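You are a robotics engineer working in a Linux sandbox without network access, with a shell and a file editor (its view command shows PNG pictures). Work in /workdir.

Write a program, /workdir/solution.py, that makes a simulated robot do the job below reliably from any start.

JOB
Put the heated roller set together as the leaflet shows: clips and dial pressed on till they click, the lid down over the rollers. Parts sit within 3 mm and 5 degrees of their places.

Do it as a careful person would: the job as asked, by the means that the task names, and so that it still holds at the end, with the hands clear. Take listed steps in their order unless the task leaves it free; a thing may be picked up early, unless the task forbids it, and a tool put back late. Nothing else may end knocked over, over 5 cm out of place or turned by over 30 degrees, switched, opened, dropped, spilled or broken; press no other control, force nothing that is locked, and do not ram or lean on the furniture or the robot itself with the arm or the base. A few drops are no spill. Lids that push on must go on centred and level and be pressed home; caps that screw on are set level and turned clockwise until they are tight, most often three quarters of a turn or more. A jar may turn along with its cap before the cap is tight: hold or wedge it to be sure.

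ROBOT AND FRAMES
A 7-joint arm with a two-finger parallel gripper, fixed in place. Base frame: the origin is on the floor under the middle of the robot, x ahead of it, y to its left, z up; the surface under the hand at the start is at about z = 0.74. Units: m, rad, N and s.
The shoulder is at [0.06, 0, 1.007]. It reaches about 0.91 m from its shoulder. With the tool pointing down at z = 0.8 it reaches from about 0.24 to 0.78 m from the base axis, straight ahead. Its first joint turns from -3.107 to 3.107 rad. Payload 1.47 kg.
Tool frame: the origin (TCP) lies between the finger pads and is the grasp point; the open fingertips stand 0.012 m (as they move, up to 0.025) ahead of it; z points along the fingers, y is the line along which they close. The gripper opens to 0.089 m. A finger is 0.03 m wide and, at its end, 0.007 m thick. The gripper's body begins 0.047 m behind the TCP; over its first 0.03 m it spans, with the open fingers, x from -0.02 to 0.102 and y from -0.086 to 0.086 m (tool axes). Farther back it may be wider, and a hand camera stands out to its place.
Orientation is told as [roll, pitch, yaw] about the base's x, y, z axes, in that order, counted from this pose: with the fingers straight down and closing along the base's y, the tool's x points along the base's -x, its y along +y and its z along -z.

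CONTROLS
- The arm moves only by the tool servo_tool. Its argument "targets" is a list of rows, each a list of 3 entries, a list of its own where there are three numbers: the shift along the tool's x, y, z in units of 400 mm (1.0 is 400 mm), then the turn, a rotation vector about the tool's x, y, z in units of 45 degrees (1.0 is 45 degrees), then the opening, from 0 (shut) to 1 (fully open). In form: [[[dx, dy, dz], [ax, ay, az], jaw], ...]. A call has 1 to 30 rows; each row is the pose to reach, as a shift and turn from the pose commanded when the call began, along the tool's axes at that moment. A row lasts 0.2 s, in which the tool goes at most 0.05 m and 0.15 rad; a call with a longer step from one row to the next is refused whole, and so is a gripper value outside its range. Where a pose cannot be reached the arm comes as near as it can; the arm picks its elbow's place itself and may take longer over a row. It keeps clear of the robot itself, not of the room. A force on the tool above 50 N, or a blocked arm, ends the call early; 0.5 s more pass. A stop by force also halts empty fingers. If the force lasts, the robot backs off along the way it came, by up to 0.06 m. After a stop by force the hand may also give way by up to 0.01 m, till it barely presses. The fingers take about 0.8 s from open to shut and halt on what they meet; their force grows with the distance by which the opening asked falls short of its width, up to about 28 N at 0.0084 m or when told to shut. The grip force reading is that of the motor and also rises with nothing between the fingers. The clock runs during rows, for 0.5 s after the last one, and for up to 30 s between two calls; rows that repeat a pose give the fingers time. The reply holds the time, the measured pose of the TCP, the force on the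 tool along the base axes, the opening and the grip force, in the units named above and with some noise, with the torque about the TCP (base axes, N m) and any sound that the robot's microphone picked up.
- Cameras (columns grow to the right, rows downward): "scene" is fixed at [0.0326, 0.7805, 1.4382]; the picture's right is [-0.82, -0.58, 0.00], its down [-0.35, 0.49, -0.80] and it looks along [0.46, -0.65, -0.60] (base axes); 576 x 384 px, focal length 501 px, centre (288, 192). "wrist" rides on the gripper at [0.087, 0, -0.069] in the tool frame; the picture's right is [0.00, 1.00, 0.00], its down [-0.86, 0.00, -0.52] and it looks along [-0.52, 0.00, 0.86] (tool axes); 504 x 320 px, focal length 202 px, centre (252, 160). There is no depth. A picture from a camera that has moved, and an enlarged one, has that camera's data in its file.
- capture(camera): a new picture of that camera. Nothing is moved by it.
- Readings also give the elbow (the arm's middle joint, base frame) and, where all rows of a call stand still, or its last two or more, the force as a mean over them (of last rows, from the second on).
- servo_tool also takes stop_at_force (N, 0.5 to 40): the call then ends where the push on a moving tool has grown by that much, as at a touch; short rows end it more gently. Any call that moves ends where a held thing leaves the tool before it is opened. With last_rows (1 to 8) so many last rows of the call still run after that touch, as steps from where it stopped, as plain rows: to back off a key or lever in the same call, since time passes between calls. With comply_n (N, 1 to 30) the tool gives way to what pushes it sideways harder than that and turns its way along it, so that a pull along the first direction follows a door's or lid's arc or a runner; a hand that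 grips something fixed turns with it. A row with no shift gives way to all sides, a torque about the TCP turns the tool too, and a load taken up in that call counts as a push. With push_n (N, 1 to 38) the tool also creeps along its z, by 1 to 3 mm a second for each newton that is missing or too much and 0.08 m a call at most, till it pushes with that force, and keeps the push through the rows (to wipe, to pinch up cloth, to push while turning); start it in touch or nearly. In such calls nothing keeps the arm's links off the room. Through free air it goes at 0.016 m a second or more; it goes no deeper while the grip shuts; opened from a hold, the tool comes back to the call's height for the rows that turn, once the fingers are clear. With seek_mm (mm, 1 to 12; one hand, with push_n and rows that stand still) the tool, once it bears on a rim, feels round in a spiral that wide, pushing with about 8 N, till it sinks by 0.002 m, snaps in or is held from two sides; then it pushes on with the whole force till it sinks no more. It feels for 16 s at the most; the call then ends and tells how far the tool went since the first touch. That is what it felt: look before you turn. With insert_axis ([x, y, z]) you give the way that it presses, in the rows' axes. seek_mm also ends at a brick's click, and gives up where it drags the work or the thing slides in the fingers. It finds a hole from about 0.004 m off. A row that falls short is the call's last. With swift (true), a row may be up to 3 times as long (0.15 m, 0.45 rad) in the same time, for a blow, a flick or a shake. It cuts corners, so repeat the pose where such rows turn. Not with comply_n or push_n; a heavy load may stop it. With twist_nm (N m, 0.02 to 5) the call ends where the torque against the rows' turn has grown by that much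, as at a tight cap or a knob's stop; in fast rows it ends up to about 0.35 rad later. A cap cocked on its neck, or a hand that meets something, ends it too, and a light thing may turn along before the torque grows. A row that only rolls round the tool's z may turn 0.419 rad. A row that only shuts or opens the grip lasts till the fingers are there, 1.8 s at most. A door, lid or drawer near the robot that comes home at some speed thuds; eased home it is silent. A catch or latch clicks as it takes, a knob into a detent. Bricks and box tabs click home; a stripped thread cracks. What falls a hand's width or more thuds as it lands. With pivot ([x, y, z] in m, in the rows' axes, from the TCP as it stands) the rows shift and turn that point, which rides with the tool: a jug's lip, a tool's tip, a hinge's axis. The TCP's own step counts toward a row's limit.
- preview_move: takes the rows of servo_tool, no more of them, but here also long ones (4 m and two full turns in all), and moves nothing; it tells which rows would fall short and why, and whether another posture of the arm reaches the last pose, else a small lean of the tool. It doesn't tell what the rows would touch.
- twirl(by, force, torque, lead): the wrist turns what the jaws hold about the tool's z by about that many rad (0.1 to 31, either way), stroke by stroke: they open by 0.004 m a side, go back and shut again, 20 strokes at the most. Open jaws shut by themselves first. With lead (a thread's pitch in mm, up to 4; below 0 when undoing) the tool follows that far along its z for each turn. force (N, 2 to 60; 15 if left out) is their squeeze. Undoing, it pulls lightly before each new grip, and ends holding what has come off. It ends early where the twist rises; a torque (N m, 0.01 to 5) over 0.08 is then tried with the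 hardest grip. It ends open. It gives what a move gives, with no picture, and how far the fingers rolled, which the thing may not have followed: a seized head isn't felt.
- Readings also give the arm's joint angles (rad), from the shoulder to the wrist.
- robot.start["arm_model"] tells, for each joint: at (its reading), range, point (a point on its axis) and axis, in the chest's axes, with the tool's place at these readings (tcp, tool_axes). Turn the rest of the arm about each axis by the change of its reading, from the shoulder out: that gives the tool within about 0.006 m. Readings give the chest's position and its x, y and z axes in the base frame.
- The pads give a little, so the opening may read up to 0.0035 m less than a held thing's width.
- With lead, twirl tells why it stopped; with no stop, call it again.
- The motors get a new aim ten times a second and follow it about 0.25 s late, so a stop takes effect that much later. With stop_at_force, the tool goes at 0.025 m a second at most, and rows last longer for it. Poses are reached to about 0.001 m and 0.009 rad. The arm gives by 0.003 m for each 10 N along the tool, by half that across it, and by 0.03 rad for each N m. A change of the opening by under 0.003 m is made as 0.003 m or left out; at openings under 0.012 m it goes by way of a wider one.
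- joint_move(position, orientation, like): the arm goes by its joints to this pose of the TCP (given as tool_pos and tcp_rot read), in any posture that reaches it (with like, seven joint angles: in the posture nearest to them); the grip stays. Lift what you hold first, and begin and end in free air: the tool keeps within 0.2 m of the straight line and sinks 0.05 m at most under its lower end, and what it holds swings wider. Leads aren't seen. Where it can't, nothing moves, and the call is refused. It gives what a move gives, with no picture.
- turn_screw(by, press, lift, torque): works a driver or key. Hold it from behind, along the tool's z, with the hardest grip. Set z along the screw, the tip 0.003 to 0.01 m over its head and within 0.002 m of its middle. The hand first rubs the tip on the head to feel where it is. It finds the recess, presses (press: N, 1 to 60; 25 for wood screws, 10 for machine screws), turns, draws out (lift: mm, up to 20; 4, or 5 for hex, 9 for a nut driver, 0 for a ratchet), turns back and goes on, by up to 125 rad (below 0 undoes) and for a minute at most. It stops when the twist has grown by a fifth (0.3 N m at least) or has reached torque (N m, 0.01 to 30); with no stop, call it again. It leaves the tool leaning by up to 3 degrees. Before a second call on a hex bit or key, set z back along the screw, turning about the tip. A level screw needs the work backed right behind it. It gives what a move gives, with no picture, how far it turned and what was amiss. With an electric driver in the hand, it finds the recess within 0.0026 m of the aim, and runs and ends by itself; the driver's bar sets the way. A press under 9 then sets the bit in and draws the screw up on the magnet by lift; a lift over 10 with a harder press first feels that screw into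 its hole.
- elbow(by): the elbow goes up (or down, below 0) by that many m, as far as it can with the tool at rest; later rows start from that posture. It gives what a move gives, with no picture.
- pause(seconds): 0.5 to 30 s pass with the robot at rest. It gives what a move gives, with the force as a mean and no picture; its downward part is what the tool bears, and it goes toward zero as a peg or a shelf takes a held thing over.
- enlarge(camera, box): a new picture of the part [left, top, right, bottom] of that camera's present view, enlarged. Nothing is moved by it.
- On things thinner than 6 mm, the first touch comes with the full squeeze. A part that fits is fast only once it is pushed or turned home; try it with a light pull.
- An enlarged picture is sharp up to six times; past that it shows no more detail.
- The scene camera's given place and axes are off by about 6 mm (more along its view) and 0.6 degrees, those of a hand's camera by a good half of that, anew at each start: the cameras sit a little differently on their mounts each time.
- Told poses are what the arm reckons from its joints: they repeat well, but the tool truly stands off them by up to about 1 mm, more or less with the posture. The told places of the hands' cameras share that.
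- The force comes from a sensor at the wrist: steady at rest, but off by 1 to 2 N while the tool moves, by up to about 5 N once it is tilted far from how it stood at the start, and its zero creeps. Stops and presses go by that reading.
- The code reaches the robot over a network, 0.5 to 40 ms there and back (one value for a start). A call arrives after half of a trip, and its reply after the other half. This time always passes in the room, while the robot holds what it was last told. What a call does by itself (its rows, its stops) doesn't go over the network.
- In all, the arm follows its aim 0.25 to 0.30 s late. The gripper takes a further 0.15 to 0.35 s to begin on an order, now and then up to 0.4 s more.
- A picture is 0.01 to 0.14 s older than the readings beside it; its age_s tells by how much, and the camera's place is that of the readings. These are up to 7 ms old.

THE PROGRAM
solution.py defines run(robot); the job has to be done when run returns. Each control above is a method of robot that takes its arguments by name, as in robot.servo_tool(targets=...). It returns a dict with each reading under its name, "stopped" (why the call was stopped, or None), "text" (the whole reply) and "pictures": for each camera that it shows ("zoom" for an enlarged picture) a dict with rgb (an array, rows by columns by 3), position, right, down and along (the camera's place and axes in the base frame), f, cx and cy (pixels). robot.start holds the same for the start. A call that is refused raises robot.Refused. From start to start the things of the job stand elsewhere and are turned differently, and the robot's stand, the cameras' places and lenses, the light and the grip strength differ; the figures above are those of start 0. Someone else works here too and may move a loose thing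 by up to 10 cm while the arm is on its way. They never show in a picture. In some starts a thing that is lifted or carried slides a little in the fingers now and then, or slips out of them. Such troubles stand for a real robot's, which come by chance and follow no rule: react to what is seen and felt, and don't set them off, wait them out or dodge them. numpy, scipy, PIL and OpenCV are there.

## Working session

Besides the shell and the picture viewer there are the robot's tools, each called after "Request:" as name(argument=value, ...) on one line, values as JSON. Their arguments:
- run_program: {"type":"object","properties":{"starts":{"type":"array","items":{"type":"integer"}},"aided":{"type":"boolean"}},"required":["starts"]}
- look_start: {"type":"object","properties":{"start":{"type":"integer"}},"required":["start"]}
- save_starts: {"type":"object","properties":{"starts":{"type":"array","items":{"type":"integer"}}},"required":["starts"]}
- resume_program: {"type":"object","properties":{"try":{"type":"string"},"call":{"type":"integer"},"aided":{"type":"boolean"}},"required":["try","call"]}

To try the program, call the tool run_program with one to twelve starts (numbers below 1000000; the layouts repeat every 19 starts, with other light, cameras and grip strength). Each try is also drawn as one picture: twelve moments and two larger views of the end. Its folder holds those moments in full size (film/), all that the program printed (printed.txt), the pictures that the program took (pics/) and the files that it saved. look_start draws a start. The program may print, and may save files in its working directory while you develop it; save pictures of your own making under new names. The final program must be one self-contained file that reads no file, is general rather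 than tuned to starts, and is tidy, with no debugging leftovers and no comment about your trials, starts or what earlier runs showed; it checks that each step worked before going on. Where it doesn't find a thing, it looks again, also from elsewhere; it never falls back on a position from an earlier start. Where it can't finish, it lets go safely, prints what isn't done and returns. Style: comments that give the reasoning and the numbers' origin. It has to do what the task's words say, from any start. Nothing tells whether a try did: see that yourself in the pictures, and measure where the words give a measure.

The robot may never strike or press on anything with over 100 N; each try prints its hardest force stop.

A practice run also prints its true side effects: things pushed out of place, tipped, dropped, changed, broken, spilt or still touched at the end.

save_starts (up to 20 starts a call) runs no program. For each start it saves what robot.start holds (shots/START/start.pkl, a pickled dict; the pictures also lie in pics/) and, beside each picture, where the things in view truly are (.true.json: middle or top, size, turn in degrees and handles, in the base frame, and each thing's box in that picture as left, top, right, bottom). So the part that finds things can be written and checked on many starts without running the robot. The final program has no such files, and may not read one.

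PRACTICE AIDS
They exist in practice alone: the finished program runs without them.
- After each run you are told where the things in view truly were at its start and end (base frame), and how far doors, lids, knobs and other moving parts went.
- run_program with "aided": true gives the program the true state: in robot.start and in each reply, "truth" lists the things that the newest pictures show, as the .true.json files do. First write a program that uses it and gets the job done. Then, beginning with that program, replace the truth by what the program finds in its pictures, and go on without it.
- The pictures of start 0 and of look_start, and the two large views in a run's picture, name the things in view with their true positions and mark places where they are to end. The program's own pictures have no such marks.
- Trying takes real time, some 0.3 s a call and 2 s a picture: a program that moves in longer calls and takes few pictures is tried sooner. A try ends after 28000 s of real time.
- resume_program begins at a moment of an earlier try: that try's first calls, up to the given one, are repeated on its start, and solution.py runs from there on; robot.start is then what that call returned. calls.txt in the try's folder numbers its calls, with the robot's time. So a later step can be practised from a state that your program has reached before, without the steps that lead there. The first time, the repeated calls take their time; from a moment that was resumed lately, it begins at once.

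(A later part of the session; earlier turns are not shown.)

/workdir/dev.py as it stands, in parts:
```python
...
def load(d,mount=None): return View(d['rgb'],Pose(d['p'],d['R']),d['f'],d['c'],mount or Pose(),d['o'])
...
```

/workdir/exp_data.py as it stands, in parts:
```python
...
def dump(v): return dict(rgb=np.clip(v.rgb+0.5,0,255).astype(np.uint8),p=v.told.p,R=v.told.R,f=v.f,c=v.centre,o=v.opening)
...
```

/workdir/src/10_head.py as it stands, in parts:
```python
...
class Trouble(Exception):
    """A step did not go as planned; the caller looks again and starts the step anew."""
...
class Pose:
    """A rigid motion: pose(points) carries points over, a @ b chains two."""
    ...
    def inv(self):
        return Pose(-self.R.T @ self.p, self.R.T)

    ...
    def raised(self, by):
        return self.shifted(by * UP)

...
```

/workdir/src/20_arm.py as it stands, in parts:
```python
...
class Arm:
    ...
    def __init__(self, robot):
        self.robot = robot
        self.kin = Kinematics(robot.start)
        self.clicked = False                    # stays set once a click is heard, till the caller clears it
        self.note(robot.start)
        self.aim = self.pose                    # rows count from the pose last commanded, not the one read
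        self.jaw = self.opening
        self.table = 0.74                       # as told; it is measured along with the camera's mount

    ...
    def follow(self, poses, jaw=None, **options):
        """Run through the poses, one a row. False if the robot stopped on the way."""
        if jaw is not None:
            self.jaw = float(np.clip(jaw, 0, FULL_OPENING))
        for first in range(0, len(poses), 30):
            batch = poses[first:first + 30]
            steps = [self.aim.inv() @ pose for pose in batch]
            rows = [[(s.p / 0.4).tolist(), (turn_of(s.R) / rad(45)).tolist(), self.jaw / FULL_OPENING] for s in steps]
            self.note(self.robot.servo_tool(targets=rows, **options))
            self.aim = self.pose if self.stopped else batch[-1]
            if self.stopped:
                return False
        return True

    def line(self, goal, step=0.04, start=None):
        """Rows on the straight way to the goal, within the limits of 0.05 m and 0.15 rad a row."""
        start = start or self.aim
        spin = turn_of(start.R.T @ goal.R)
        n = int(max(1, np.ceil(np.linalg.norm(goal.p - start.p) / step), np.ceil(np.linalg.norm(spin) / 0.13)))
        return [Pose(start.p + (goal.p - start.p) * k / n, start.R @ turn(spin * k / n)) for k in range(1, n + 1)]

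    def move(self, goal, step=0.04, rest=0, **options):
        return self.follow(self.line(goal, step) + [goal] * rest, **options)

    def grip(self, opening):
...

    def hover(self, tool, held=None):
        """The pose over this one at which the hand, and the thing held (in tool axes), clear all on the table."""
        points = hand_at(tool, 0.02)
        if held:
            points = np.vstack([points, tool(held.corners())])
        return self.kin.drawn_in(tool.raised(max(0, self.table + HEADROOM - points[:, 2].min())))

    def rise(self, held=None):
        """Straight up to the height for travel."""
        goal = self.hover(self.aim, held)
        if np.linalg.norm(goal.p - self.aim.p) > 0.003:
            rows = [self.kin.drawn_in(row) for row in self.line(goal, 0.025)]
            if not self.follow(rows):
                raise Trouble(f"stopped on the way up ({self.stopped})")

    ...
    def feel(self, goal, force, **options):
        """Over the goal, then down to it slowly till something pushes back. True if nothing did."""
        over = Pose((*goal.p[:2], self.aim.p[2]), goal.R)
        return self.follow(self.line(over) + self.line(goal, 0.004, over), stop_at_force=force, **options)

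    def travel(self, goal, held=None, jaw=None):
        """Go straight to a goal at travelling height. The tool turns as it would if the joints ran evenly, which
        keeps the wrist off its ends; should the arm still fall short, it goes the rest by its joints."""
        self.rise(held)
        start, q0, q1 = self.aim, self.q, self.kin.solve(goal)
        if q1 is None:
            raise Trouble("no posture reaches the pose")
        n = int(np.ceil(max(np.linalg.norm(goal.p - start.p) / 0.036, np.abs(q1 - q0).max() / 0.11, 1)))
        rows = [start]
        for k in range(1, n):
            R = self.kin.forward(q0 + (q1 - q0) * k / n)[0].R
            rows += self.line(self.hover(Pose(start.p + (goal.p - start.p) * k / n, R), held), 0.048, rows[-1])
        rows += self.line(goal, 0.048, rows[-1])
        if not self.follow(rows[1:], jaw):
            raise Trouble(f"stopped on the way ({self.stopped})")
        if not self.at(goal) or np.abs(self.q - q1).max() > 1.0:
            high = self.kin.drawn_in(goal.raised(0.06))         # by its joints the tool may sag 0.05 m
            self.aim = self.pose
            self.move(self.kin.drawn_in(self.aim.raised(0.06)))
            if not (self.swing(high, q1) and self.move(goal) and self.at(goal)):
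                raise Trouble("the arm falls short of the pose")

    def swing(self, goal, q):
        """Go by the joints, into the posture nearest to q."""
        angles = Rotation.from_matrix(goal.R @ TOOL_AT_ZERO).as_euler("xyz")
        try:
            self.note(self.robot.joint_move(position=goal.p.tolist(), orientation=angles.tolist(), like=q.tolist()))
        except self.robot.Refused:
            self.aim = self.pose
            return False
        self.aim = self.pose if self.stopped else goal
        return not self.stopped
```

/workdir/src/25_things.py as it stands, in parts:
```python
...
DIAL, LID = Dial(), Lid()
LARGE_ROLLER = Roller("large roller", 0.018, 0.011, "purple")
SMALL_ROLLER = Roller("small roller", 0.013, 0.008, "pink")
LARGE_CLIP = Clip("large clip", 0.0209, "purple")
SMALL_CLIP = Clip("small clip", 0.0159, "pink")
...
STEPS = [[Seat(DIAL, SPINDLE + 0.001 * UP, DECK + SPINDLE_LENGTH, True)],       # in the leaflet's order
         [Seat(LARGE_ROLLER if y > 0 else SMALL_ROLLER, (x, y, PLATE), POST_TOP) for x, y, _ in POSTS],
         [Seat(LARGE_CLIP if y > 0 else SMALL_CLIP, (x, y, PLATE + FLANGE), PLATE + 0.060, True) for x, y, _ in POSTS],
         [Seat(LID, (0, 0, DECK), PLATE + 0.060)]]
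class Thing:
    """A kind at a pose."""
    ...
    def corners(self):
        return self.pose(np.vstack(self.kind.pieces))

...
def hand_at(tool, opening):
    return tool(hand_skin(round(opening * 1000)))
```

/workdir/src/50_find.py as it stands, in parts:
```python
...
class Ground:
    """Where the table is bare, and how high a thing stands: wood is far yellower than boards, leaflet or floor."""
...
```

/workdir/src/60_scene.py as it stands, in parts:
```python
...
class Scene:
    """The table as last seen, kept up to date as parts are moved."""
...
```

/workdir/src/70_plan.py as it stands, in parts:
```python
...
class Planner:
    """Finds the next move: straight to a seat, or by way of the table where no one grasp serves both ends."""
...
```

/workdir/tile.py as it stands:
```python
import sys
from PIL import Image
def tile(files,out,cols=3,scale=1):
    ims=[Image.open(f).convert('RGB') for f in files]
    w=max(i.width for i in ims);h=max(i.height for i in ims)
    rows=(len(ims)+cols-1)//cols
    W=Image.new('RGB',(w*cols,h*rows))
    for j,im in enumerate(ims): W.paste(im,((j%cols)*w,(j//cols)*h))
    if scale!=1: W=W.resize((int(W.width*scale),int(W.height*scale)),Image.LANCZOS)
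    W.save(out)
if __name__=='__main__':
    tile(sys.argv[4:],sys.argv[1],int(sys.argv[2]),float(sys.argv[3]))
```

```bash
cd /workdir; cat src/70_plan.py src/80_job.py debug.py build.sh dev.py
```

```text
# ---------------------------------------------------------------- choosing grasps

Grasp = collections.namedtuple("Grasp", "tool width cost")          # tool: its pose in the part's frame
Goal = collections.namedtuple("Goal", "pose seat cost")             # without a seat: a stop on the table
Move = collections.namedtuple("Move", "cost part grasp opening goal release")
BALL = unit(skin(((-1, -1, -1), (1, 1, 1)), 0.5))                   # directions all round


def pinch(frame, lean, width, depth, cost=0.0, most=0.007):
    """A grasp that closes along the frame's y, leans toward its x and has the pads' lowest edge depth under its
    origin. Leaning pads reach down with a corner, so that corner is brought nearer to the origin, by up to most."""
    R = tool_axes(0, lean)
    x = np.clip(-PAD_HALF * lean / rad(45), -most, most)
    point = (0, 0, (PAD_HALF - abs(x)) * np.sin(abs(lean)) - depth)
    return Grasp(frame @ Pose(point - R @ (x, 0, fingertip(width)), R), width, cost)


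def grasps(part, floor):
    """Flat pads hold a round wall at any lean about the line along which they close."""
    kind = part.kind
    if part.upright:
        depth = min(0.024, kind.height - kind.wall[0] - 0.0035)     # the pads end 3.5 mm over what is below
        turns = [(a, 0) for a in range(0, 360, 15)]
        if isinstance(kind, Clip):              # the wall goes on for 39 degrees past its widest line
            turns = [(side + a, (a / 35) ** 4) for side in (0, 180) for a in (0, -15, 15, -28, 28, -38, 38)]
        for (a, cost), lean in itertools.product(turns, (0, 10, 20, 30, 40, -15, -30)):
            yield pinch(Pose((0, 0, kind.height), yawed(rad(a + 90))), rad(lean), 2 * kind.radius, depth, cost)
        return
    axis = part.pose.R[:, 2]
    side = unit(np.cross(UP, axis))
    depth = min(0.012, part.middle[2] - floor - 0.0025)
    for way in (1, -1):
        along = part.pose.inv() @ Pose(part.middle, np.c_[way * axis, way * side, np.cross(axis, side)])
        for lean, shift in itertools.product((0, 15, 25, 30, 35, 45, 50, 55, 60), (0, -0.007, 0.007)):
            for sign in (1, -1)[:1 + bool(lean)]:
                yield pinch(along @ Pose((shift, 0, 0)), rad(sign * lean), 2 * kind.radius, depth, 30 * abs(shift), 0.02)
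        if isinstance(kind, Clip):              # by its two ends
            for lean in (0, 15, 30, 40, -15, -30):
                yield pinch(along @ Pose(R=yawed(rad(90))), rad(lean), kind.height, depth, 0.3)


class Planner:
    """Finds the next move: straight to a seat, or by way of the table where no one grasp serves both ends."""

    def __init__(self, scene, failed):
        self.scene, self.kin, self.failed = scene, scene.arm.kin, failed
        self.margin = self.brush = None

    def strain(self, tool):
        """How awkward a tool pose is: by its lean, the wrist's twist and the arm's stretch."""
        if tool.R[2, 2] > -np.cos(rad(66)) or not self.kin.reaches(tool):
            return np.inf
        wrist = tool((0, 0, -0.247)) - self.kin.shoulder
        twist = wrap(tool.yaw - np.arctan2(wrist[1], wrist[0]))
        tried = sum(np.linalg.norm(bad.p - tool.p) < 0.03 and np.trace(bad.R.T @ tool.R) > 2.85 for bad in self.failed)
        return (0.5 * (np.arccos(min(1, -tool.R[2, 2])) / rad(45)) ** 2 + 0.5 * (twist / rad(120)) ** 4
                + 0.5 * (max(0, self.kin.stretch(tool) - 0.58) / 0.05) ** 2 + 2 * tried)

    def opening(self, tool, width, spare):
        """The widest useful opening at which the hand has room in this pose, or None."""
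        for opening in (width + 0.014, width + 0.007):
            fixed, loose = self.scene.clearance(hand_at(tool, opening), spare)
            if fixed > self.margin and loose > self.margin - self.brush:
                q = self.kin.solve(tool)
                if q is None:
                    return None
                elbow, wrist = self.kin.forward(q)[1][[3, 5]]
                forearm = wrist + np.outer((0, 0.05, 0.10, 0.15), unit(elbow - wrist))[:, None] + 0.06 * BALL
                return opening if min(self.scene.clearance(forearm.reshape(-1, 3), spare)) > 0.005 else None
        return None

    def places(self, kind, grasp, goals):
        """The goals that a part held so might be brought to, as (cost, goal), the cheapest first."""
        options = [(goal.cost + self.strain(goal.pose @ twin @ grasp.tool), goal._replace(pose=goal.pose @ twin))
                   for goal in goals for twin in kind.twins]
        return sorted((option for option in options if option[0] < np.inf), key=lambda option: option[0])

    def move(self, part, goals):
        """The cheapest move of this part to one of the goals, or None."""
        floor = part.corners()[:, 2].min()
        picks = [(grasp.cost + self.strain(part.pose @ grasp.tool), grasp) for grasp in grasps(part, floor)]
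        best = Move(np.inf, *[None] * 5)
        for cost, grasp in sorted(picks, key=lambda pick: pick[0]):
            if cost >= best.cost:
                break
            places = [place for place in self.places(part.kind, grasp, goals) if cost + place[0] < best.cost - 0.05]
            opening = places and self.opening(part.pose @ grasp.tool, grasp.width, part.middle)
            for more, goal in places[:10] if opening else ():
                release = self.opening(goal.pose @ grasp.tool, grasp.width, Thing(part.kind, goal.pose).middle)
                if release:
                    tight = 0.3 * (opening < grasp.width + 0.01)
                    best = min(best, Move(cost + more + tight, part, grasp, opening, goal, release), key=lambda m: m.cost)
                    break
        return best if best.part else None

    def stops(self, kind, onward, upright):
        """Poses on the table, upright or lying, from which the part can go on to one of the onward goals."""
        if kind is LID or (kind is DIAL and not upright):
            return []
        resting = next(pose for pose in attitudes(kind) if Thing(kind, pose).upright == upright)
        yaws = [0] if isinstance(kind, Roller) and upright else range(0, 360 if upright else 180, 30)
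        poses = [Pose(spot, yawed(rad(a))) @ resting for spot in self.scene.free_spots() for a in yaws]
        moves = [self.move(Thing(kind, pose), onward) for pose in poses]
        return [Goal(move.part.pose, None, move.cost + 0.7) for move in moves if move]

    def next_move(self, seats):
        """Each stop on the table counts as much as an awkward pose. Room is better than none, and loose parts
        are brushed aside only when nothing else is left."""
        parts = [part for part in self.scene.loose if any(seat.kind is part.kind for seat in seats)]
        for self.margin, self.brush in ((0.004, 0), (0.0015, 0), (0.001, 0.006)):
            goals = {seat.kind: [Goal(self.scene.warmer @ s.pose, s, 0) for s in seats if s.kind is seat.kind] for seat in seats}
            moves = []
            for stops in range(3):
                if stops:
                    goals = {kind: self.stops(kind, onward, upright=stops == 1) for kind, onward in goals.items()}
                moves += filter(None, [self.move(part, goals[part.kind]) for part in parts])
                if any(move.cost < 1.5 * (stops + 1) for move in moves):
                    break
            if moves:
                return min(moves, key=lambda move: move.cost)
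        return None


# ---------------------------------------------------------------- the job

class Job:
    def __init__(self, robot):
        self.arm = Arm(robot)
        self.eye = Eye(self.arm)
        self.scene = Scene(self.arm, self.eye)
        self.failed = []                        # tool poses that went wrong; the planner tries others first
        self.move = None
        self.held = None                        # the part in the fingers, in tool axes

    # ---- close looks

    def refit(self, guesses, view, spread, others=(), axes=np.eye(3)):
        """The best fit from some guesses, each tried by its colour's border first and by edges alone."""
        kind = guesses[0].kind
        masks = [colour_masks(view, self.scene.white)[kind.colour]] if kind.colour else None
        found = []
        for guess in guesses:
            for reaches in ((0.007, 0.005, 0.003, 0.0015, 0.001, 0.0006), (0.002, 0.0015, 0.001, 0.0006)):
                thing = fit(guess, [view], spread, reaches, others, masks, axes, guesses[0].pose)
                if kind is DIAL:
                    thing = fit(point_dial(thing, [view])[0], [view], spread, (0.001, 0.0006, 0.0006), others, None, axes)
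                found.append(thing)
        return max(found, key=lambda thing: thing.quality)

    def look_at(self, part):
        """Measure a part from close by; it may have been moved since it was last seen."""
        view = self.eye.close(np.vstack([cube(corner, 0.012) for corner in part.corners()]))
        others = [thing for thing in self.scene.loose + self.scene.seated()
                  if np.linalg.norm(thing.middle - part.middle) > 0.001]
        seen = self.refit([part], view, (0.004, 0.004, 0.002, 0.03, 0.03, 0.15), others)
        if seen.quality < 0.45:
            raise Trouble(f"the {part.kind.name} is not where it was")
        return seen

    def look_in_hand(self):
        """Measure how the part sits in the fingers. The pads centre it and square it, but let it slide along them,
        turn about their closing line and roll about its own axis."""
        self.check_grip()
        view = self.eye.close(self.arm.pose(np.vstack([cube(corner, 0.008) for corner in self.held.corners()])))
        part, closing = Thing(self.held.kind, self.arm.pose @ self.held.pose), self.arm.pose.R[:, 1]
        along = part.pose.R[:, 2] if abs(part.pose.R[:, 2] @ closing) < 0.7 else part.pose.R[:, 1]
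        across = unit(np.cross(closing, along))
        guesses = [Thing(part.kind, part.pose.raised(-sag)) for sag in (0, 0.006)]
        seen = self.refit(guesses, view, (0.001, 0.003, 0.003, 0.1, 0.15, 0.015),
                          axes=np.c_[closing, np.cross(across, closing), across])
        if seen.quality < 0.4:
            raise Trouble(f"the {part.kind.name} does not sit in the fingers as it should")
        self.held = Thing(part.kind, self.arm.pose.inv() @ seen.pose)

    def look_at_warmer(self, seat):
        """Measure the warmer round a seat. The same camera has just measured the part from the same place, so
        the errors of arm and camera drop out between the two."""
        scene = self.scene
        half = (0.13, 0.08, 0) if seat.kind is LID else (0.07, 0.07, 0)
        view = self.eye.close(scene.warmer(cube((*seat.pose.p[:2], 0.07), half)))
        held = [Thing(self.held.kind, self.arm.pose @ self.held.pose)]
        seen = fit(Thing(scene.assembly(), scene.warmer), [view], (0.003, 0.003, 0.001, 1e-4, 1e-4, 0.02),
                   (0.004, 0.002, 0.0015, 0.001), held)
        if seen.quality < 0.45:
            raise Trouble("the warmer is not where it was")
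        scene.warmer = seen.pose

    # ---- taking and setting down

    def check_grip(self):
        if self.arm.opening < self.move.grasp.width - 0.006:
            name, self.held = self.held.kind.name, None
            raise Trouble(f"the {name} is not in the fingers")

    def take(self):
        arm, move = self.arm, self.move
        arm.travel(arm.hover(move.part.pose @ move.grasp.tool), jaw=FULL_OPENING)
        part = self.look_at(move.part)
        self.move = move._replace(part=part)
        tool = part.pose @ move.grasp.tool
        over_it = part.corners()[:, 2].max() + 0.008 - hand_at(tool, move.opening)[:, 2].min()
        arm.lower(tool.raised(over_it), jaw=move.opening)
        if not arm.feel(tool, 6) and arm.pose.p[2] > tool.p[2] + 0.004:
            self.failed.append(tool)
            raise Trouble(f"the fingers met something on the way to the {part.kind.name}")
        grasp = arm.pose.inv() @ part.pose
        arm.grip(0)
        if abs(arm.opening - move.grasp.width) > 0.005:
            self.failed.append(tool)
            arm.grip(max(arm.opening + 0.008, move.opening))
            raise Trouble(f"the fingers did not close on the {part.kind.name} alone")
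        self.held = Thing(part.kind, grasp.shifted((0, -Thing(part.kind, grasp).middle[1], 0)) if part.kind is not LID else grasp)
        self.scene.loose.remove(move.part)
        arm.rise(self.held)
        self.check_grip()

    def carry(self, pose):
        self.arm.travel(self.arm.hover(pose @ self.held.pose.inv(), self.held), self.held)
        self.look_in_hand()

    def let_go(self, opening):
        self.held = None
        self.arm.grip(opening)
        self.arm.rise()

    def set_down(self, pose, opening):
        """Onto the table or a board, by touch."""
        arm, kind = self.arm, self.held.kind
        tool = pose @ self.held.pose.inv()
        arm.lower(tool.raised(0.012))
        self.check_grip()
        arm.feel(tool.raised(-0.006), 3)
        self.let_go(opening)
        self.scene.loose.append(Thing(kind, pose).righted())

    # ---- seating

    def height_over(self, pose):
        """How far the held part is over that pose, if it has not slid in the fingers."""
        return (self.arm.pose @ self.held.pose).p[2] - pose.p[2]

    def slide_on(self, seat, twin):
        """Bring the part down onto its seat; if it catches on the way, lift it, measure again and retry."""
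        arm = self.arm
        for _ in range(4):
            self.look_at_warmer(seat)
            pose = self.scene.warmer @ seat.pose @ twin
            tool = pose @ self.held.pose.inv()
            arm.lower(tool.raised(seat.mouth - seat.pose.p[2] + 0.006))
            self.check_grip()
            arm.feel(tool.raised(-0.004), 8)
            self.check_grip()
            if self.height_over(pose) < 0.005:
                return tool
            arm.rise(self.held)
            self.look_in_hand()
        raise Trouble(f"the {seat.kind.name} does not go on")

    def press_with_fingertips(self, seat, tool):
        """A part slides in the fingers at about the force that clicks it home, so the tips push on its top."""
        arm, kind = self.arm, seat.kind
        opening = 0.004 if kind is DIAL else 2 * kind.radius - 0.0046       # 0.6 mm clear of the roller each side
        top = (self.scene.warmer @ seat.pose)((0, 0, kind.height))
        down = -tool.R[2, 0] if abs(tool.R[2, 0]) > 0.1 else 0              # leaning pads touch with a corner
        tool = Pose(top - tool.R @ (np.sign(down) * (PAD_HALF - 0.001), 0, fingertip(opening)), tool.R)
        arm.lower(tool.raised(0.02), jaw=opening)
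        arm.feel(tool.raised(-0.014), 32)
        arm.rise()

    def seat(self):
        arm, goal = self.arm, self.move.goal
        seat = goal.seat
        twin = (self.scene.warmer @ seat.pose).inv() @ goal.pose
        arm.clicked = False
        tool = self.slide_on(seat, twin)
        if seat.clicks and not arm.clicked and arm.feel(tool.raised(-0.011), 28):
            arm.move(arm.pose)                  # take the spring out of the arm before the fingers open
        self.let_go(self.move.release)
        for _ in range(3):
            if seat.clicks and not arm.clicked:
                self.press_with_fingertips(seat, tool)
        self.scene.filled.append(seat)
        self.verify(seat)

    def verify(self, seat):
        expected = Thing(seat.kind, self.scene.warmer @ seat.pose)
        seen = self.look_at(expected)
        miss = expected.pose.inv() @ seen.pose
        print(f"{seat.kind.name}: off by {np.round(miss.p * 1000, 1)} mm, {np.round(np.degrees(turn_of(miss.R)), 1)} deg, click {self.arm.clicked}")

    # ---- the whole

    def work(self):
        """Go on from the present state; any Trouble leads back here, to a fresh look at the table."""
        self.arm.rise(self.held)
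        if self.held:
            self.arm.travel(self.arm.hover(self.move.part.pose @ self.held.pose.inv(), self.held), self.held)
            self.set_down(self.move.part.pose, self.move.opening)
        self.scene.survey()
        for step in STEPS:
            while seats := [seat for seat in step if seat not in self.scene.filled]:
                self.move = Planner(self.scene, self.failed).next_move(seats)
                if self.move is None:
                    raise Trouble(f"no {seats[0].kind.name} can be taken")
                self.take()
                self.carry(self.move.goal.pose)
                if self.move.goal.seat:
                    self.seat()
                else:
                    self.set_down(self.move.goal.pose, self.move.release)


def run(robot):
    job = Job(robot)
    for _ in range(4):
        try:
            job.work()
            print("done")
            return
        except Trouble as trouble:
            print(f"Looking again: {trouble}.")
            if job.held and job.arm.opening < 0.005:
                job.held = None
    print("not done")


# ======================================================== DEBUG HARNESS (never in the final file)
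import time as _time, traceback as _tb, pickle as _pk
np.set_printoptions(precision=4, suppress=True, linewidth=200)
_LOG = open('log.txt', 'w'); _N = [0]; _TRUTH = []; _CALLS = [0]; _LAST = [None]
def _log(*a):
    _LOG.write(f'[{_CALLS[0]}] ' + ' '.join(str(x) for x in a) + '\n'); _LOG.flush()
_print = print
def print(*a):
    _log('PRINT', *a)
    if 'off by' not in str(a[0]): _print(*a)
def _draw(view, things, tag):
    im = np.clip(view.rgb, 0, 255).astype(np.uint8).copy()
    im[~view.open] = im[~view.open] // 2 + np.array([0, 0, 40], np.uint8)
    for t in things:
        for u in visible_outline(t, view)[1]: cv2.circle(im, tuple(np.round(u).astype(int).tolist()), 0, (0, 255, 0), -1)
    cv2.putText(im, f'{_CALLS[0]} {tag}', (3, 14), 0, 0.5, (255, 255, 0), 1)
    cv2.imwrite(f'v{_CALLS[0]:04d}.jpg', im[..., ::-1], [1, 92])
def _dump(v): return dict(rgb=np.clip(v.rgb + 0.5, 0, 255).astype(np.uint8), p=v.told.p, R=v.told.R, f=v.f, c=v.centre, o=v.opening)
def _ang(T): return 'L%.0f tw%.0f' % (np.degrees(np.arccos(min(1, -T.R[2, 2]))), np.degrees(wrap(T.yaw - np.arctan2(T.p[1], T.p[0] - .06))))
def _diff(a, b): return f'{np.round((a.middle - b.middle) * 1000, 1)}mm {np.round(np.degrees(turn_of(a.pose.R @ b.pose.R.T)), 1)}deg'
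_refit = Job.refit
def _refit2(self, guesses, view, spread, others=(), axes=np.eye(3)):
    r = _refit(self, guesses, view, spread, others, axes); where = 'hand' if self.held else 'look'
    _log(f'  {where} {r.kind.name} q{r.quality:.2f}', _diff(r, guesses[0]), r.middle); _draw(view, [r], f'{where} q{r.quality:.2f}')
    _pk.dump(dict(view=_dump(view), mount=(self.eye.mount.p, self.eye.mount.R), white=self.scene.white, kind=r.kind.name, guess=(guesses[0].pose.p, guesses[0].pose.R), where=where,
                  others=[(o.kind.name, o.pose.p, o.pose.R) for o in others], truth=list(_TRUTH)), open(f'r{_CALLS[0]:04d}.pkl', 'wb'))
    return r
Job.refit = _refit2
_fit = fit
def fit(thing, views, *a, **k):
    r = _fit(thing, views, *a, **k)
    if isinstance(thing.kind, Warmer):
        _log(f'  warmer q{r.quality:.2f}', _diff(r, thing), r.pose.p, '%.1f' % np.degrees(r.pose.yaw))
        if len(views) == 1: _draw(views[0], [r], f'warmer q{r.quality:.2f}')
    return r
_stock = Scene.take_stock
def _stock2(self, views):
    _stock(self, views); _log('STOCK missing', [k.name for k in self.missing()], 'loose', len(self.loose), 'table %.4f' % self.arm.table, 'mount', self.eye.mount.p, 'minq %.2f' % min([t.quality for t in self.loose], default=1))
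    _pk.dump(dict(survey=[_dump(v) for v in views], mount=(self.eye.mount.p, self.eye.mount.R), warmer=(self.warmer.p, self.warmer.R), table=self.arm.table,
                  filled=[[s in self.filled for s in st] for st in STEPS], loose=[(o.kind.name, o.pose.p, o.pose.R) for o in self.loose]), open(f's{_CALLS[0]:04d}.pkl', 'wb'))
Scene.take_stock = _stock2
_next = Planner.next_move
def _next2(self, seats):
    t = _time.process_time(); m = _next(self, seats)
    if m: _log(f'MOVE {m.part.kind.name} {m.part.middle} cost {m.cost:.1f} m{self.margin} {_ang(m.part.pose @ m.grasp.tool)} w{m.grasp.width:.3f} -> {"seat" if m.goal.seat else "table"} {m.goal.pose.p} up{m.goal.pose.R[2, 2]:.0f} {_ang(m.goal.pose @ m.grasp.tool)} {_time.process_time() - t:.0f}s')
    return m
Planner.next_move = _next2
_feel = Arm.feel
def _feel2(self, goal, force, **o):
    r = _feel(self, goal, force, **o)
    _log(f'  feel {force} free={r} off {np.round((self.pose.p - goal.p) * 1000, 1)} F {np.round(self.force, 1)} o{self.opening:.4f} click={self.clicked}'); return r
Arm.feel = _feel2
_run = run
def run(robot):
    class Spy:
        start = robot.start; Refused = robot.Refused
        def __getattr__(s, n):
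            def f(**k):
                _CALLS[0] += 1
                r = getattr(robot, n)(**k); _LAST[0] = r
                if r.get('truth'): _TRUTH[:] = r['truth']
                if n == 'joint_move': _log('  JOINT_MOVE')
                if r.get('heard') and r['heard'] != 'snap': _log('  HEARD', r['heard'])
                if r.get('stopped') and 'stop_at_force' not in k: _log('  STOPPED', r['stopped'], r.get('ft_force'))
                return r
            return f
    t = _time.time()
    try: _run(Spy())
    except Exception: _log(_tb.format_exc()); _print(_tb.format_exc()[-600:])
    _log('real %.0f cpu %.0f' % (_time.time() - t, _time.process_time()))
#!/bin/bash
# build.sh [final]  -> solution.py
cd /workdir
if [ "$1" = final ]; then cat src/*.py > solution.py; else cat src/*.py debug.py > solution.py; fi
python3 -m py_compile solution.py && wc -l solution.py
import glob,pickle,time,sys
import numpy as np
np.set_printoptions(precision=4,suppress=True,linewidth=170)
exec(''.join(open(f).read() for f in sorted(glob.glob('/workdir/src/*.py'))))
def load(d,mount=None): return View(d['rgb'],Pose(d['p'],d['R']),d['f'],d['c'],mount or Pose(),d['o'])
def data(s):
    return pickle.load(open(sorted(glob.glob(f'/workdir/runs/*_start{s}/data.pkl'))[-1],'rb'))
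def sheet(ims,cols,out='pics/a.png',scale=1):
    h=max(i.shape[0] for i in ims); w=max(i.shape[1] for i in ims); rows=-(-len(ims)//cols)
    W=np.zeros((h*rows,w*cols,3),np.uint8)
    for j,im in enumerate(ims):
        if im.ndim==2: im=np.dstack([im]*3)
        W[(j//cols)*h:(j//cols)*h+im.shape[0],(j%cols)*w:(j%cols)*w+im.shape[1]]=im
    if scale!=1: W=cv2.resize(W,None,fx=scale,fy=scale,interpolation=cv2.INTER_AREA)
    cv2.imwrite(out,W[...,::-1])
```

```bash
cd /workdir; sed -n 125,142p runs/012_start1/calls.txt | cut -c1-300; cat runs/012_start1/printed.txt | head
```

```text
125 191.9 s pause
126 191.9 s enlarge
127 193.1 s pause
128 193.1 s enlarge
129 194.9 s servo_tool
130 196.0 s pause
131 197.9 s servo_tool
132 199.5 s servo_tool
133 200.3 s servo_tool
134 201.7 s servo_tool
135 203.1 s servo_tool
136 204.7 s servo_tool
137 205.7 s pause
138 209.3 s servo_tool
139 210.4 s servo_tool
140 211.4 s servo_tool
141 215.9 s servo_tool
142 216.9 s pause
Looking again: stopped on the way up (stopped in row 3: the held thing left the tool; the commanded pose is now the measured one).
Looking again: no dial can be taken.
Looking again: no dial can be taken.
Looking again: no dial can be taken.
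not done
```

```bash
cd /workdir; python3 tile.py pics/a.png 3 1 runs/012_start1/v0115.jpg runs/012_start1/v0126.jpg runs/012_start1/v0128.jpg; ls runs/012_start1/film runs/012_start1/pics | head -30
```

```text
runs/012_start1/film:
00_0s.png
01_18s.png
02_41s.png
03_62s.png
04_79s.png
05_121s.png
06_171s.png
07_203s.png
08_258s.png
09_330s.png
10_415s.png
11_476s.png

runs/012_start1/pics:
000_scene.json
000_scene.png
000_wrist.json
000_wrist.png
010_zoom.json
010_zoom.png
011_zoom.json
011_zoom.png
012_zoom.json
012_zoom.png
013_zoom.json
013_zoom.png
017_zoom.json
017_zoom.png
018_zoom.json
```

View /workdir/pics/a.png

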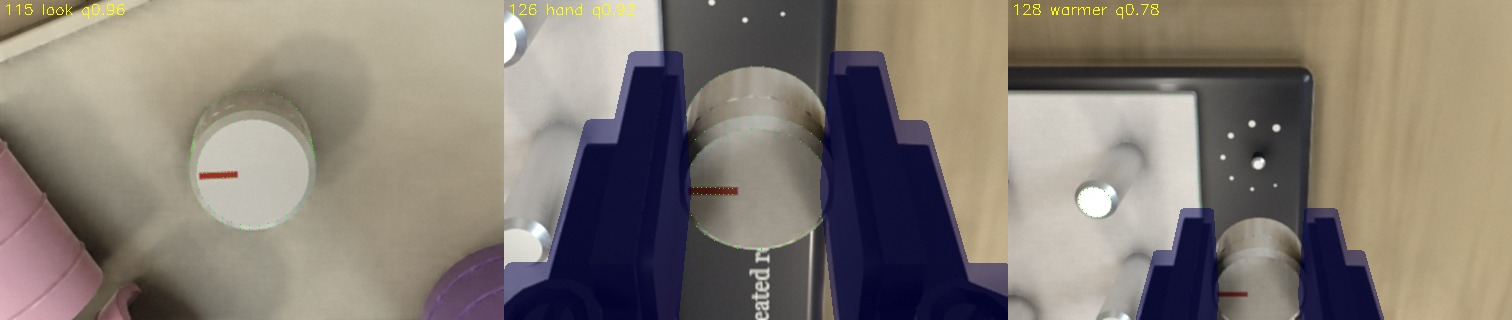

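View /workdir/runs/012_start1/film.png

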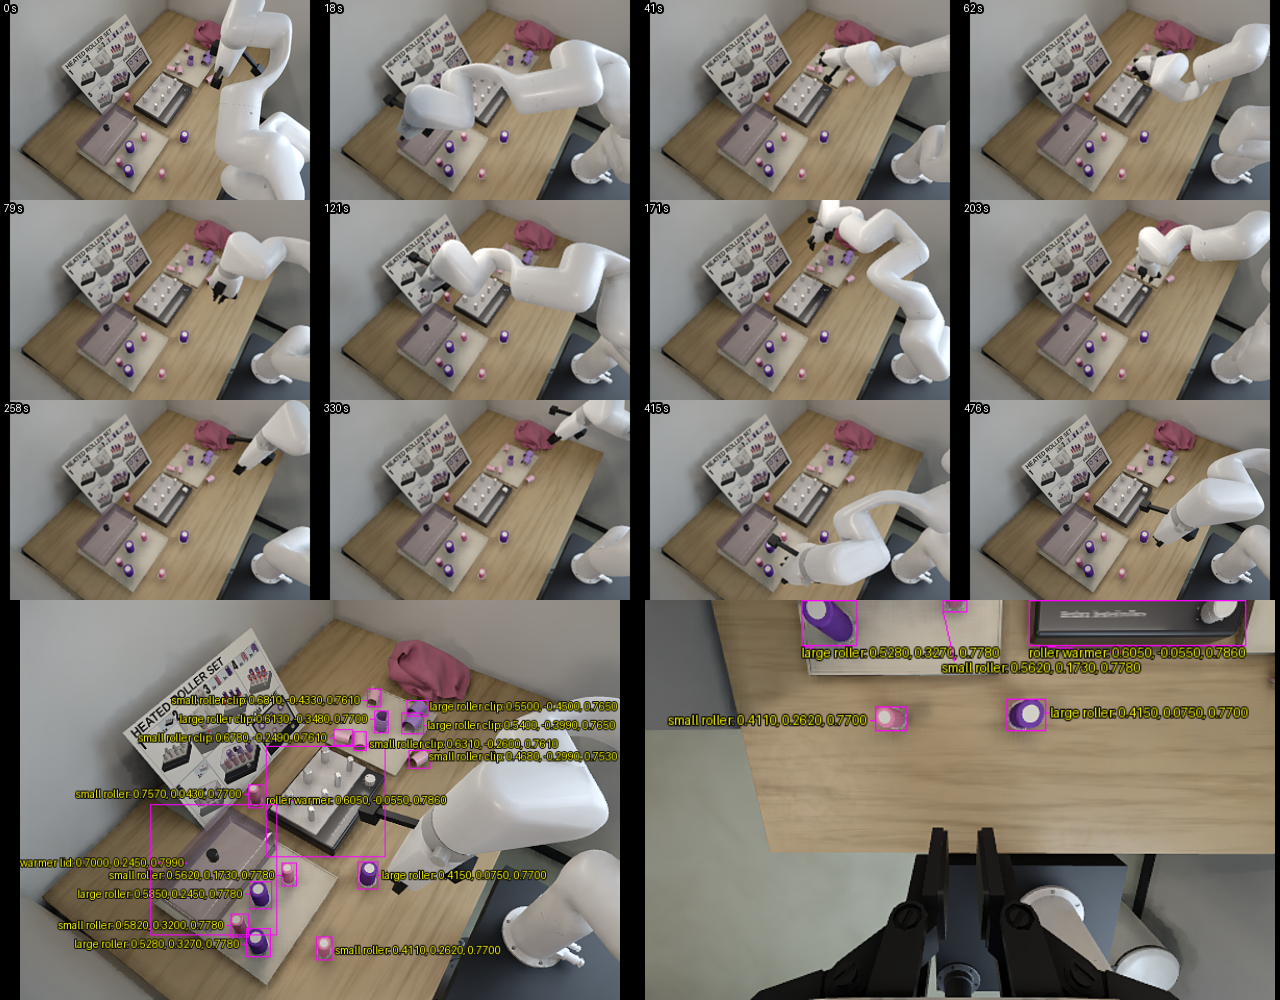

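```bash
cd /workdir; python3 - <<'E'
import re
s=open('src/20_arm.py').read()
s=s.replace('''        self.clicked = False                    # stays set once a click is heard, till the caller clears it
''','''        self.clicked = False                    # stays set once a click is heard, till the caller clears it
        self.held = None                        # the thing in the fingers, in tool axes
''')
s=s.replace('''            self.aim = self.pose if self.stopped else batch[-1]
            if self.stopped:
                return False
        return True
''','''            self.aim = self.pose if self.stopped else batch[-1]
            if "left the tool" in str(self.stopped):
                self.drop()
                # With empty fingers, the tips have only come off a thing that they pressed on.
                return self.follow(self.line(poses[-1], 0.025), **options)
            if self.stopped:
                return False
        return True

    def drop(self):
        """The fingers are found empty."""
        lost, self.held = self.held, None
        if lost:
            raise Trouble(f"the {lost.kind.name} slipped out of the fingers")
''')
s=s.replace('''    def hover(self, tool, held=None):
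        """The pose over this one at which the hand, and the thing held (in tool axes), clear all on the table."""
        points = hand_at(tool, 0.02)
        if held:
            points = np.vstack([points, tool(held.corners())])
''','''    def hover(self, tool):
        """The pose over this one at which the hand, and what it holds, clear all on the table."""
        points = hand_at(tool, 0.02)
        if self.held:
            points = np.vstack([points, tool(self.held.corners())])
''')
s=s.replace("def rise(self, held=None):","def rise(self):").replace("self.hover(self.aim, held)","self.hover(self.aim)")
s=s.replace("def travel(self, goal, held=None, jaw=None):","def travel(self, goal, jaw=None):").replace("self.rise(held)","self.rise()").replace("R), held), 0.048","R)), 0.048")
s=s.replace('''        self.aim = self.pose if self.stopped else goal
        return not self.stopped''','''        self.aim = self.pose if self.stopped else goal
        if "left the tool" in str(self.stopped):
            self.drop()
        return not self.stopped''')
open('src/20_arm.py','w').write(s)
s=open('src/80_job.py').read()
s=s.replace('''        self.held = None                        # the part in the fingers, in tool axes
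''','')
s=s.replace("self.held","self.arm.held").replace("arm.rise(self.arm.held)","arm.rise()")
s=s.replace("self.arm.travel(self.arm.hover(pose @ self.arm.held.pose.inv(), self.arm.held), self.arm.held)","self.arm.travel(self.arm.hover(pose @ self.arm.held.pose.inv()))")
s=s.replace("self.arm.travel(self.arm.hover(self.move.part.pose @ self.arm.held.pose.inv(), self.arm.held), self.arm.held)","self.arm.travel(self.arm.hover(self.move.part.pose @ self.arm.held.pose.inv()))")
s=s.replace('''            name, self.arm.held = self.arm.held.kind.name, None
            raise Trouble(f"the {name} is not in the fingers")''','''            self.arm.drop()''')
s=s.replace('''            if job.held and job.arm.opening < 0.005:
                job.held = None
''','')
s=s.replace("arm.feel(tool.raised(-0.011), 28)","arm.feel(tool.raised(-0.014), 28)").replace("arm.feel(tool.raised(-0.014), 32)","arm.feel(tool.raised(-0.018), 30)")
open('src/80_job.py','w').write(s)
s=open('debug.py').read()
s=s.replace("if self.held else","if self.arm.held else")
s=s.replace('''_next = Planner.next_move
def _next2(self, seats):
''','''_next = Planner.next_move
def _T(t): return (t.kind.name, t.pose.p, t.pose.R)
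def _next2(self, seats):
    sc = self.scene
    _pk.dump(dict(mount=(sc.eye.mount.p, sc.eye.mount.R), table=sc.arm.table, white=sc.white, far=sc.far, warmer=(sc.warmer.p, sc.warmer.R), ground=sc.ground.__dict__,
                  filled=[[s in sc.filled for s in st] for st in STEPS], loose=[_T(t) for t in sc.loose], start=sc.arm.robot.start, aim=(sc.arm.aim.p, sc.arm.aim.R), jaw=sc.arm.jaw), open(f'm{_CALLS[0]:04d}.pkl', 'wb'))
''')
s=s.replace('''_run = run
def run(robot):
    class Spy:
        start = robot.start; Refused = robot.Refused
''','''_KINDS = {k.name: k for k in (DIAL, LID, LARGE_ROLLER, SMALL_ROLLER, LARGE_CLIP, SMALL_CLIP)}
def _restore(sc, d):
    sc.eye.mount = Pose(*d['mount']); sc.arm.table = d['table']; sc.white = d['white']; sc.far = d['far']; sc.warmer = Pose(*d['warmer']); sc.calibrated = True
    sc.ground = Ground.__new__(Ground); sc.ground.__dict__.update(d['ground'])
    sc.filled = [s for st, fl in zip(STEPS, d['filled']) for s, f in zip(st, fl) if f]; sc.loose = [Thing(_KINDS[n], Pose(p, R)) for n, p, R in d['loose']]
_run = run
def run(robot):
    _start = robot.start
    if _start['t'] > 0:
        import os
        d = _pk.load(open(open('/workdir/resume.txt').read().strip(), 'rb')); _start = dict(d['start']); _start.update({k: v for k, v in robot.start.items() if k not in ('pictures', 'arm_model', 'chest position', 'chest axes')})
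        _survey = Scene.survey
        def once(self):
            Scene.survey = _survey; _restore(self, d); self.arm.aim = Pose(*d['aim']); self.arm.jaw = d['jaw']
        Scene.survey = once
    class Spy:
        start = _start; Refused = robot.Refused
''')
open('debug.py','w').write(s)
E
grep -n "held" src/20_arm.py | head -20; ./build.sh
```

```text
82:        self.held = None                        # the thing in the fingers, in tool axes
116:        lost, self.held = self.held, None
150:        if self.held:
151:            points = np.vstack([points, tool(self.held.corners())])
1713 solution.py
```

Request:
run_program(starts=[1])

```text
start 1: the program ran to its end; ended at 854 s after 626 calls; force stops 0; side effects: none; picture: runs/013_start1/film.png
truly, at the start (base frame, m): roller warmer middle [0.605, -0.055, 0.786], turned -90.0 degrees; large roller middle [0.528, 0.327, 0.778], turned 175.0 degrees; large roller middle [0.415, 0.075, 0.77], turned -124.0 degrees; large roller middle [0.585, 0.245, 0.778], turned -90.0 degrees; small roller middle [0.411, 0.262, 0.77], turned 171.0 degrees; small roller middle [0.562, 0.173, 0.778], turned -82.0 degrees; small roller middle [0.582, 0.32, 0.778], turned -90.0 degrees; small roller middle [0.757, 0.043, 0.77], turned -140.0 degrees; warmer lid middle [0.7, 0.245, 0.799], turned -90.0 degrees; large roller clip middle [0.54, -0.399, 0.765], turned 176.0 degrees; large roller clip middle [0.55, -0.45, 0.765], turned -10.0 degrees; large roller clip middle [0.613, -0.348, 0.77], turned -60.0 degrees; small roller clip middle [0.468, -0.299, 0.753], turned -21.0 degrees; small roller clip middle [0.678, -0.249, 0.761], turned 101.0 degrees; small roller clip middle [0.681, -0.433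, 0.761], turned -165.0 degrees; small roller clip middle [0.631, -0.26, 0.761], turned -149.0 degrees
truly, at the end (base frame, m): roller warmer middle [0.605, -0.055, 0.786], turned -90.0 degrees; large roller middle [0.662, -0.133, 0.816], turned 126.0 degrees; large roller middle [0.662, 0.023, 0.816], turned -133.0 degrees; large roller middle [0.662, -0.055, 0.816], turned -119.0 degrees; small roller middle [0.594, 0.032, 0.816], turned 128.0 degrees; small roller middle [0.594, -0.142, 0.816], turned -114.0 degrees; small roller middle [0.594, -0.026, 0.816], turned -121.0 degrees; small roller middle [0.594, -0.084, 0.816], turned -166.0 degrees; warmer lid middle [0.7, 0.245, 0.799], turned -90.0 degrees; large roller clip middle [0.665, -0.055, 0.812], turned -90.0 degrees; large roller clip middle [0.666, -0.133, 0.812], turned 84.0 degrees; large roller clip middle [0.666, 0.023, 0.812], turned -90.0 degrees; small roller clip middle [0.597, -0.084, 0.812], turned -91.0 degrees; small roller clip middle [0.597, -0.026, 0.812], turned 92.0 degrees; small roller clip middle [0.597, 0.032, 0.812], turned -90.0 degrees; small roller clip middle [0.399, -0.219, 0.753], turned -120.0 degrees
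Looking again: no posture reaches the pose.
Looking again: no posture reaches the pose.
Looking again: no posture reaches the pose.
Looking again: no posture reaches the pose.
not done
```

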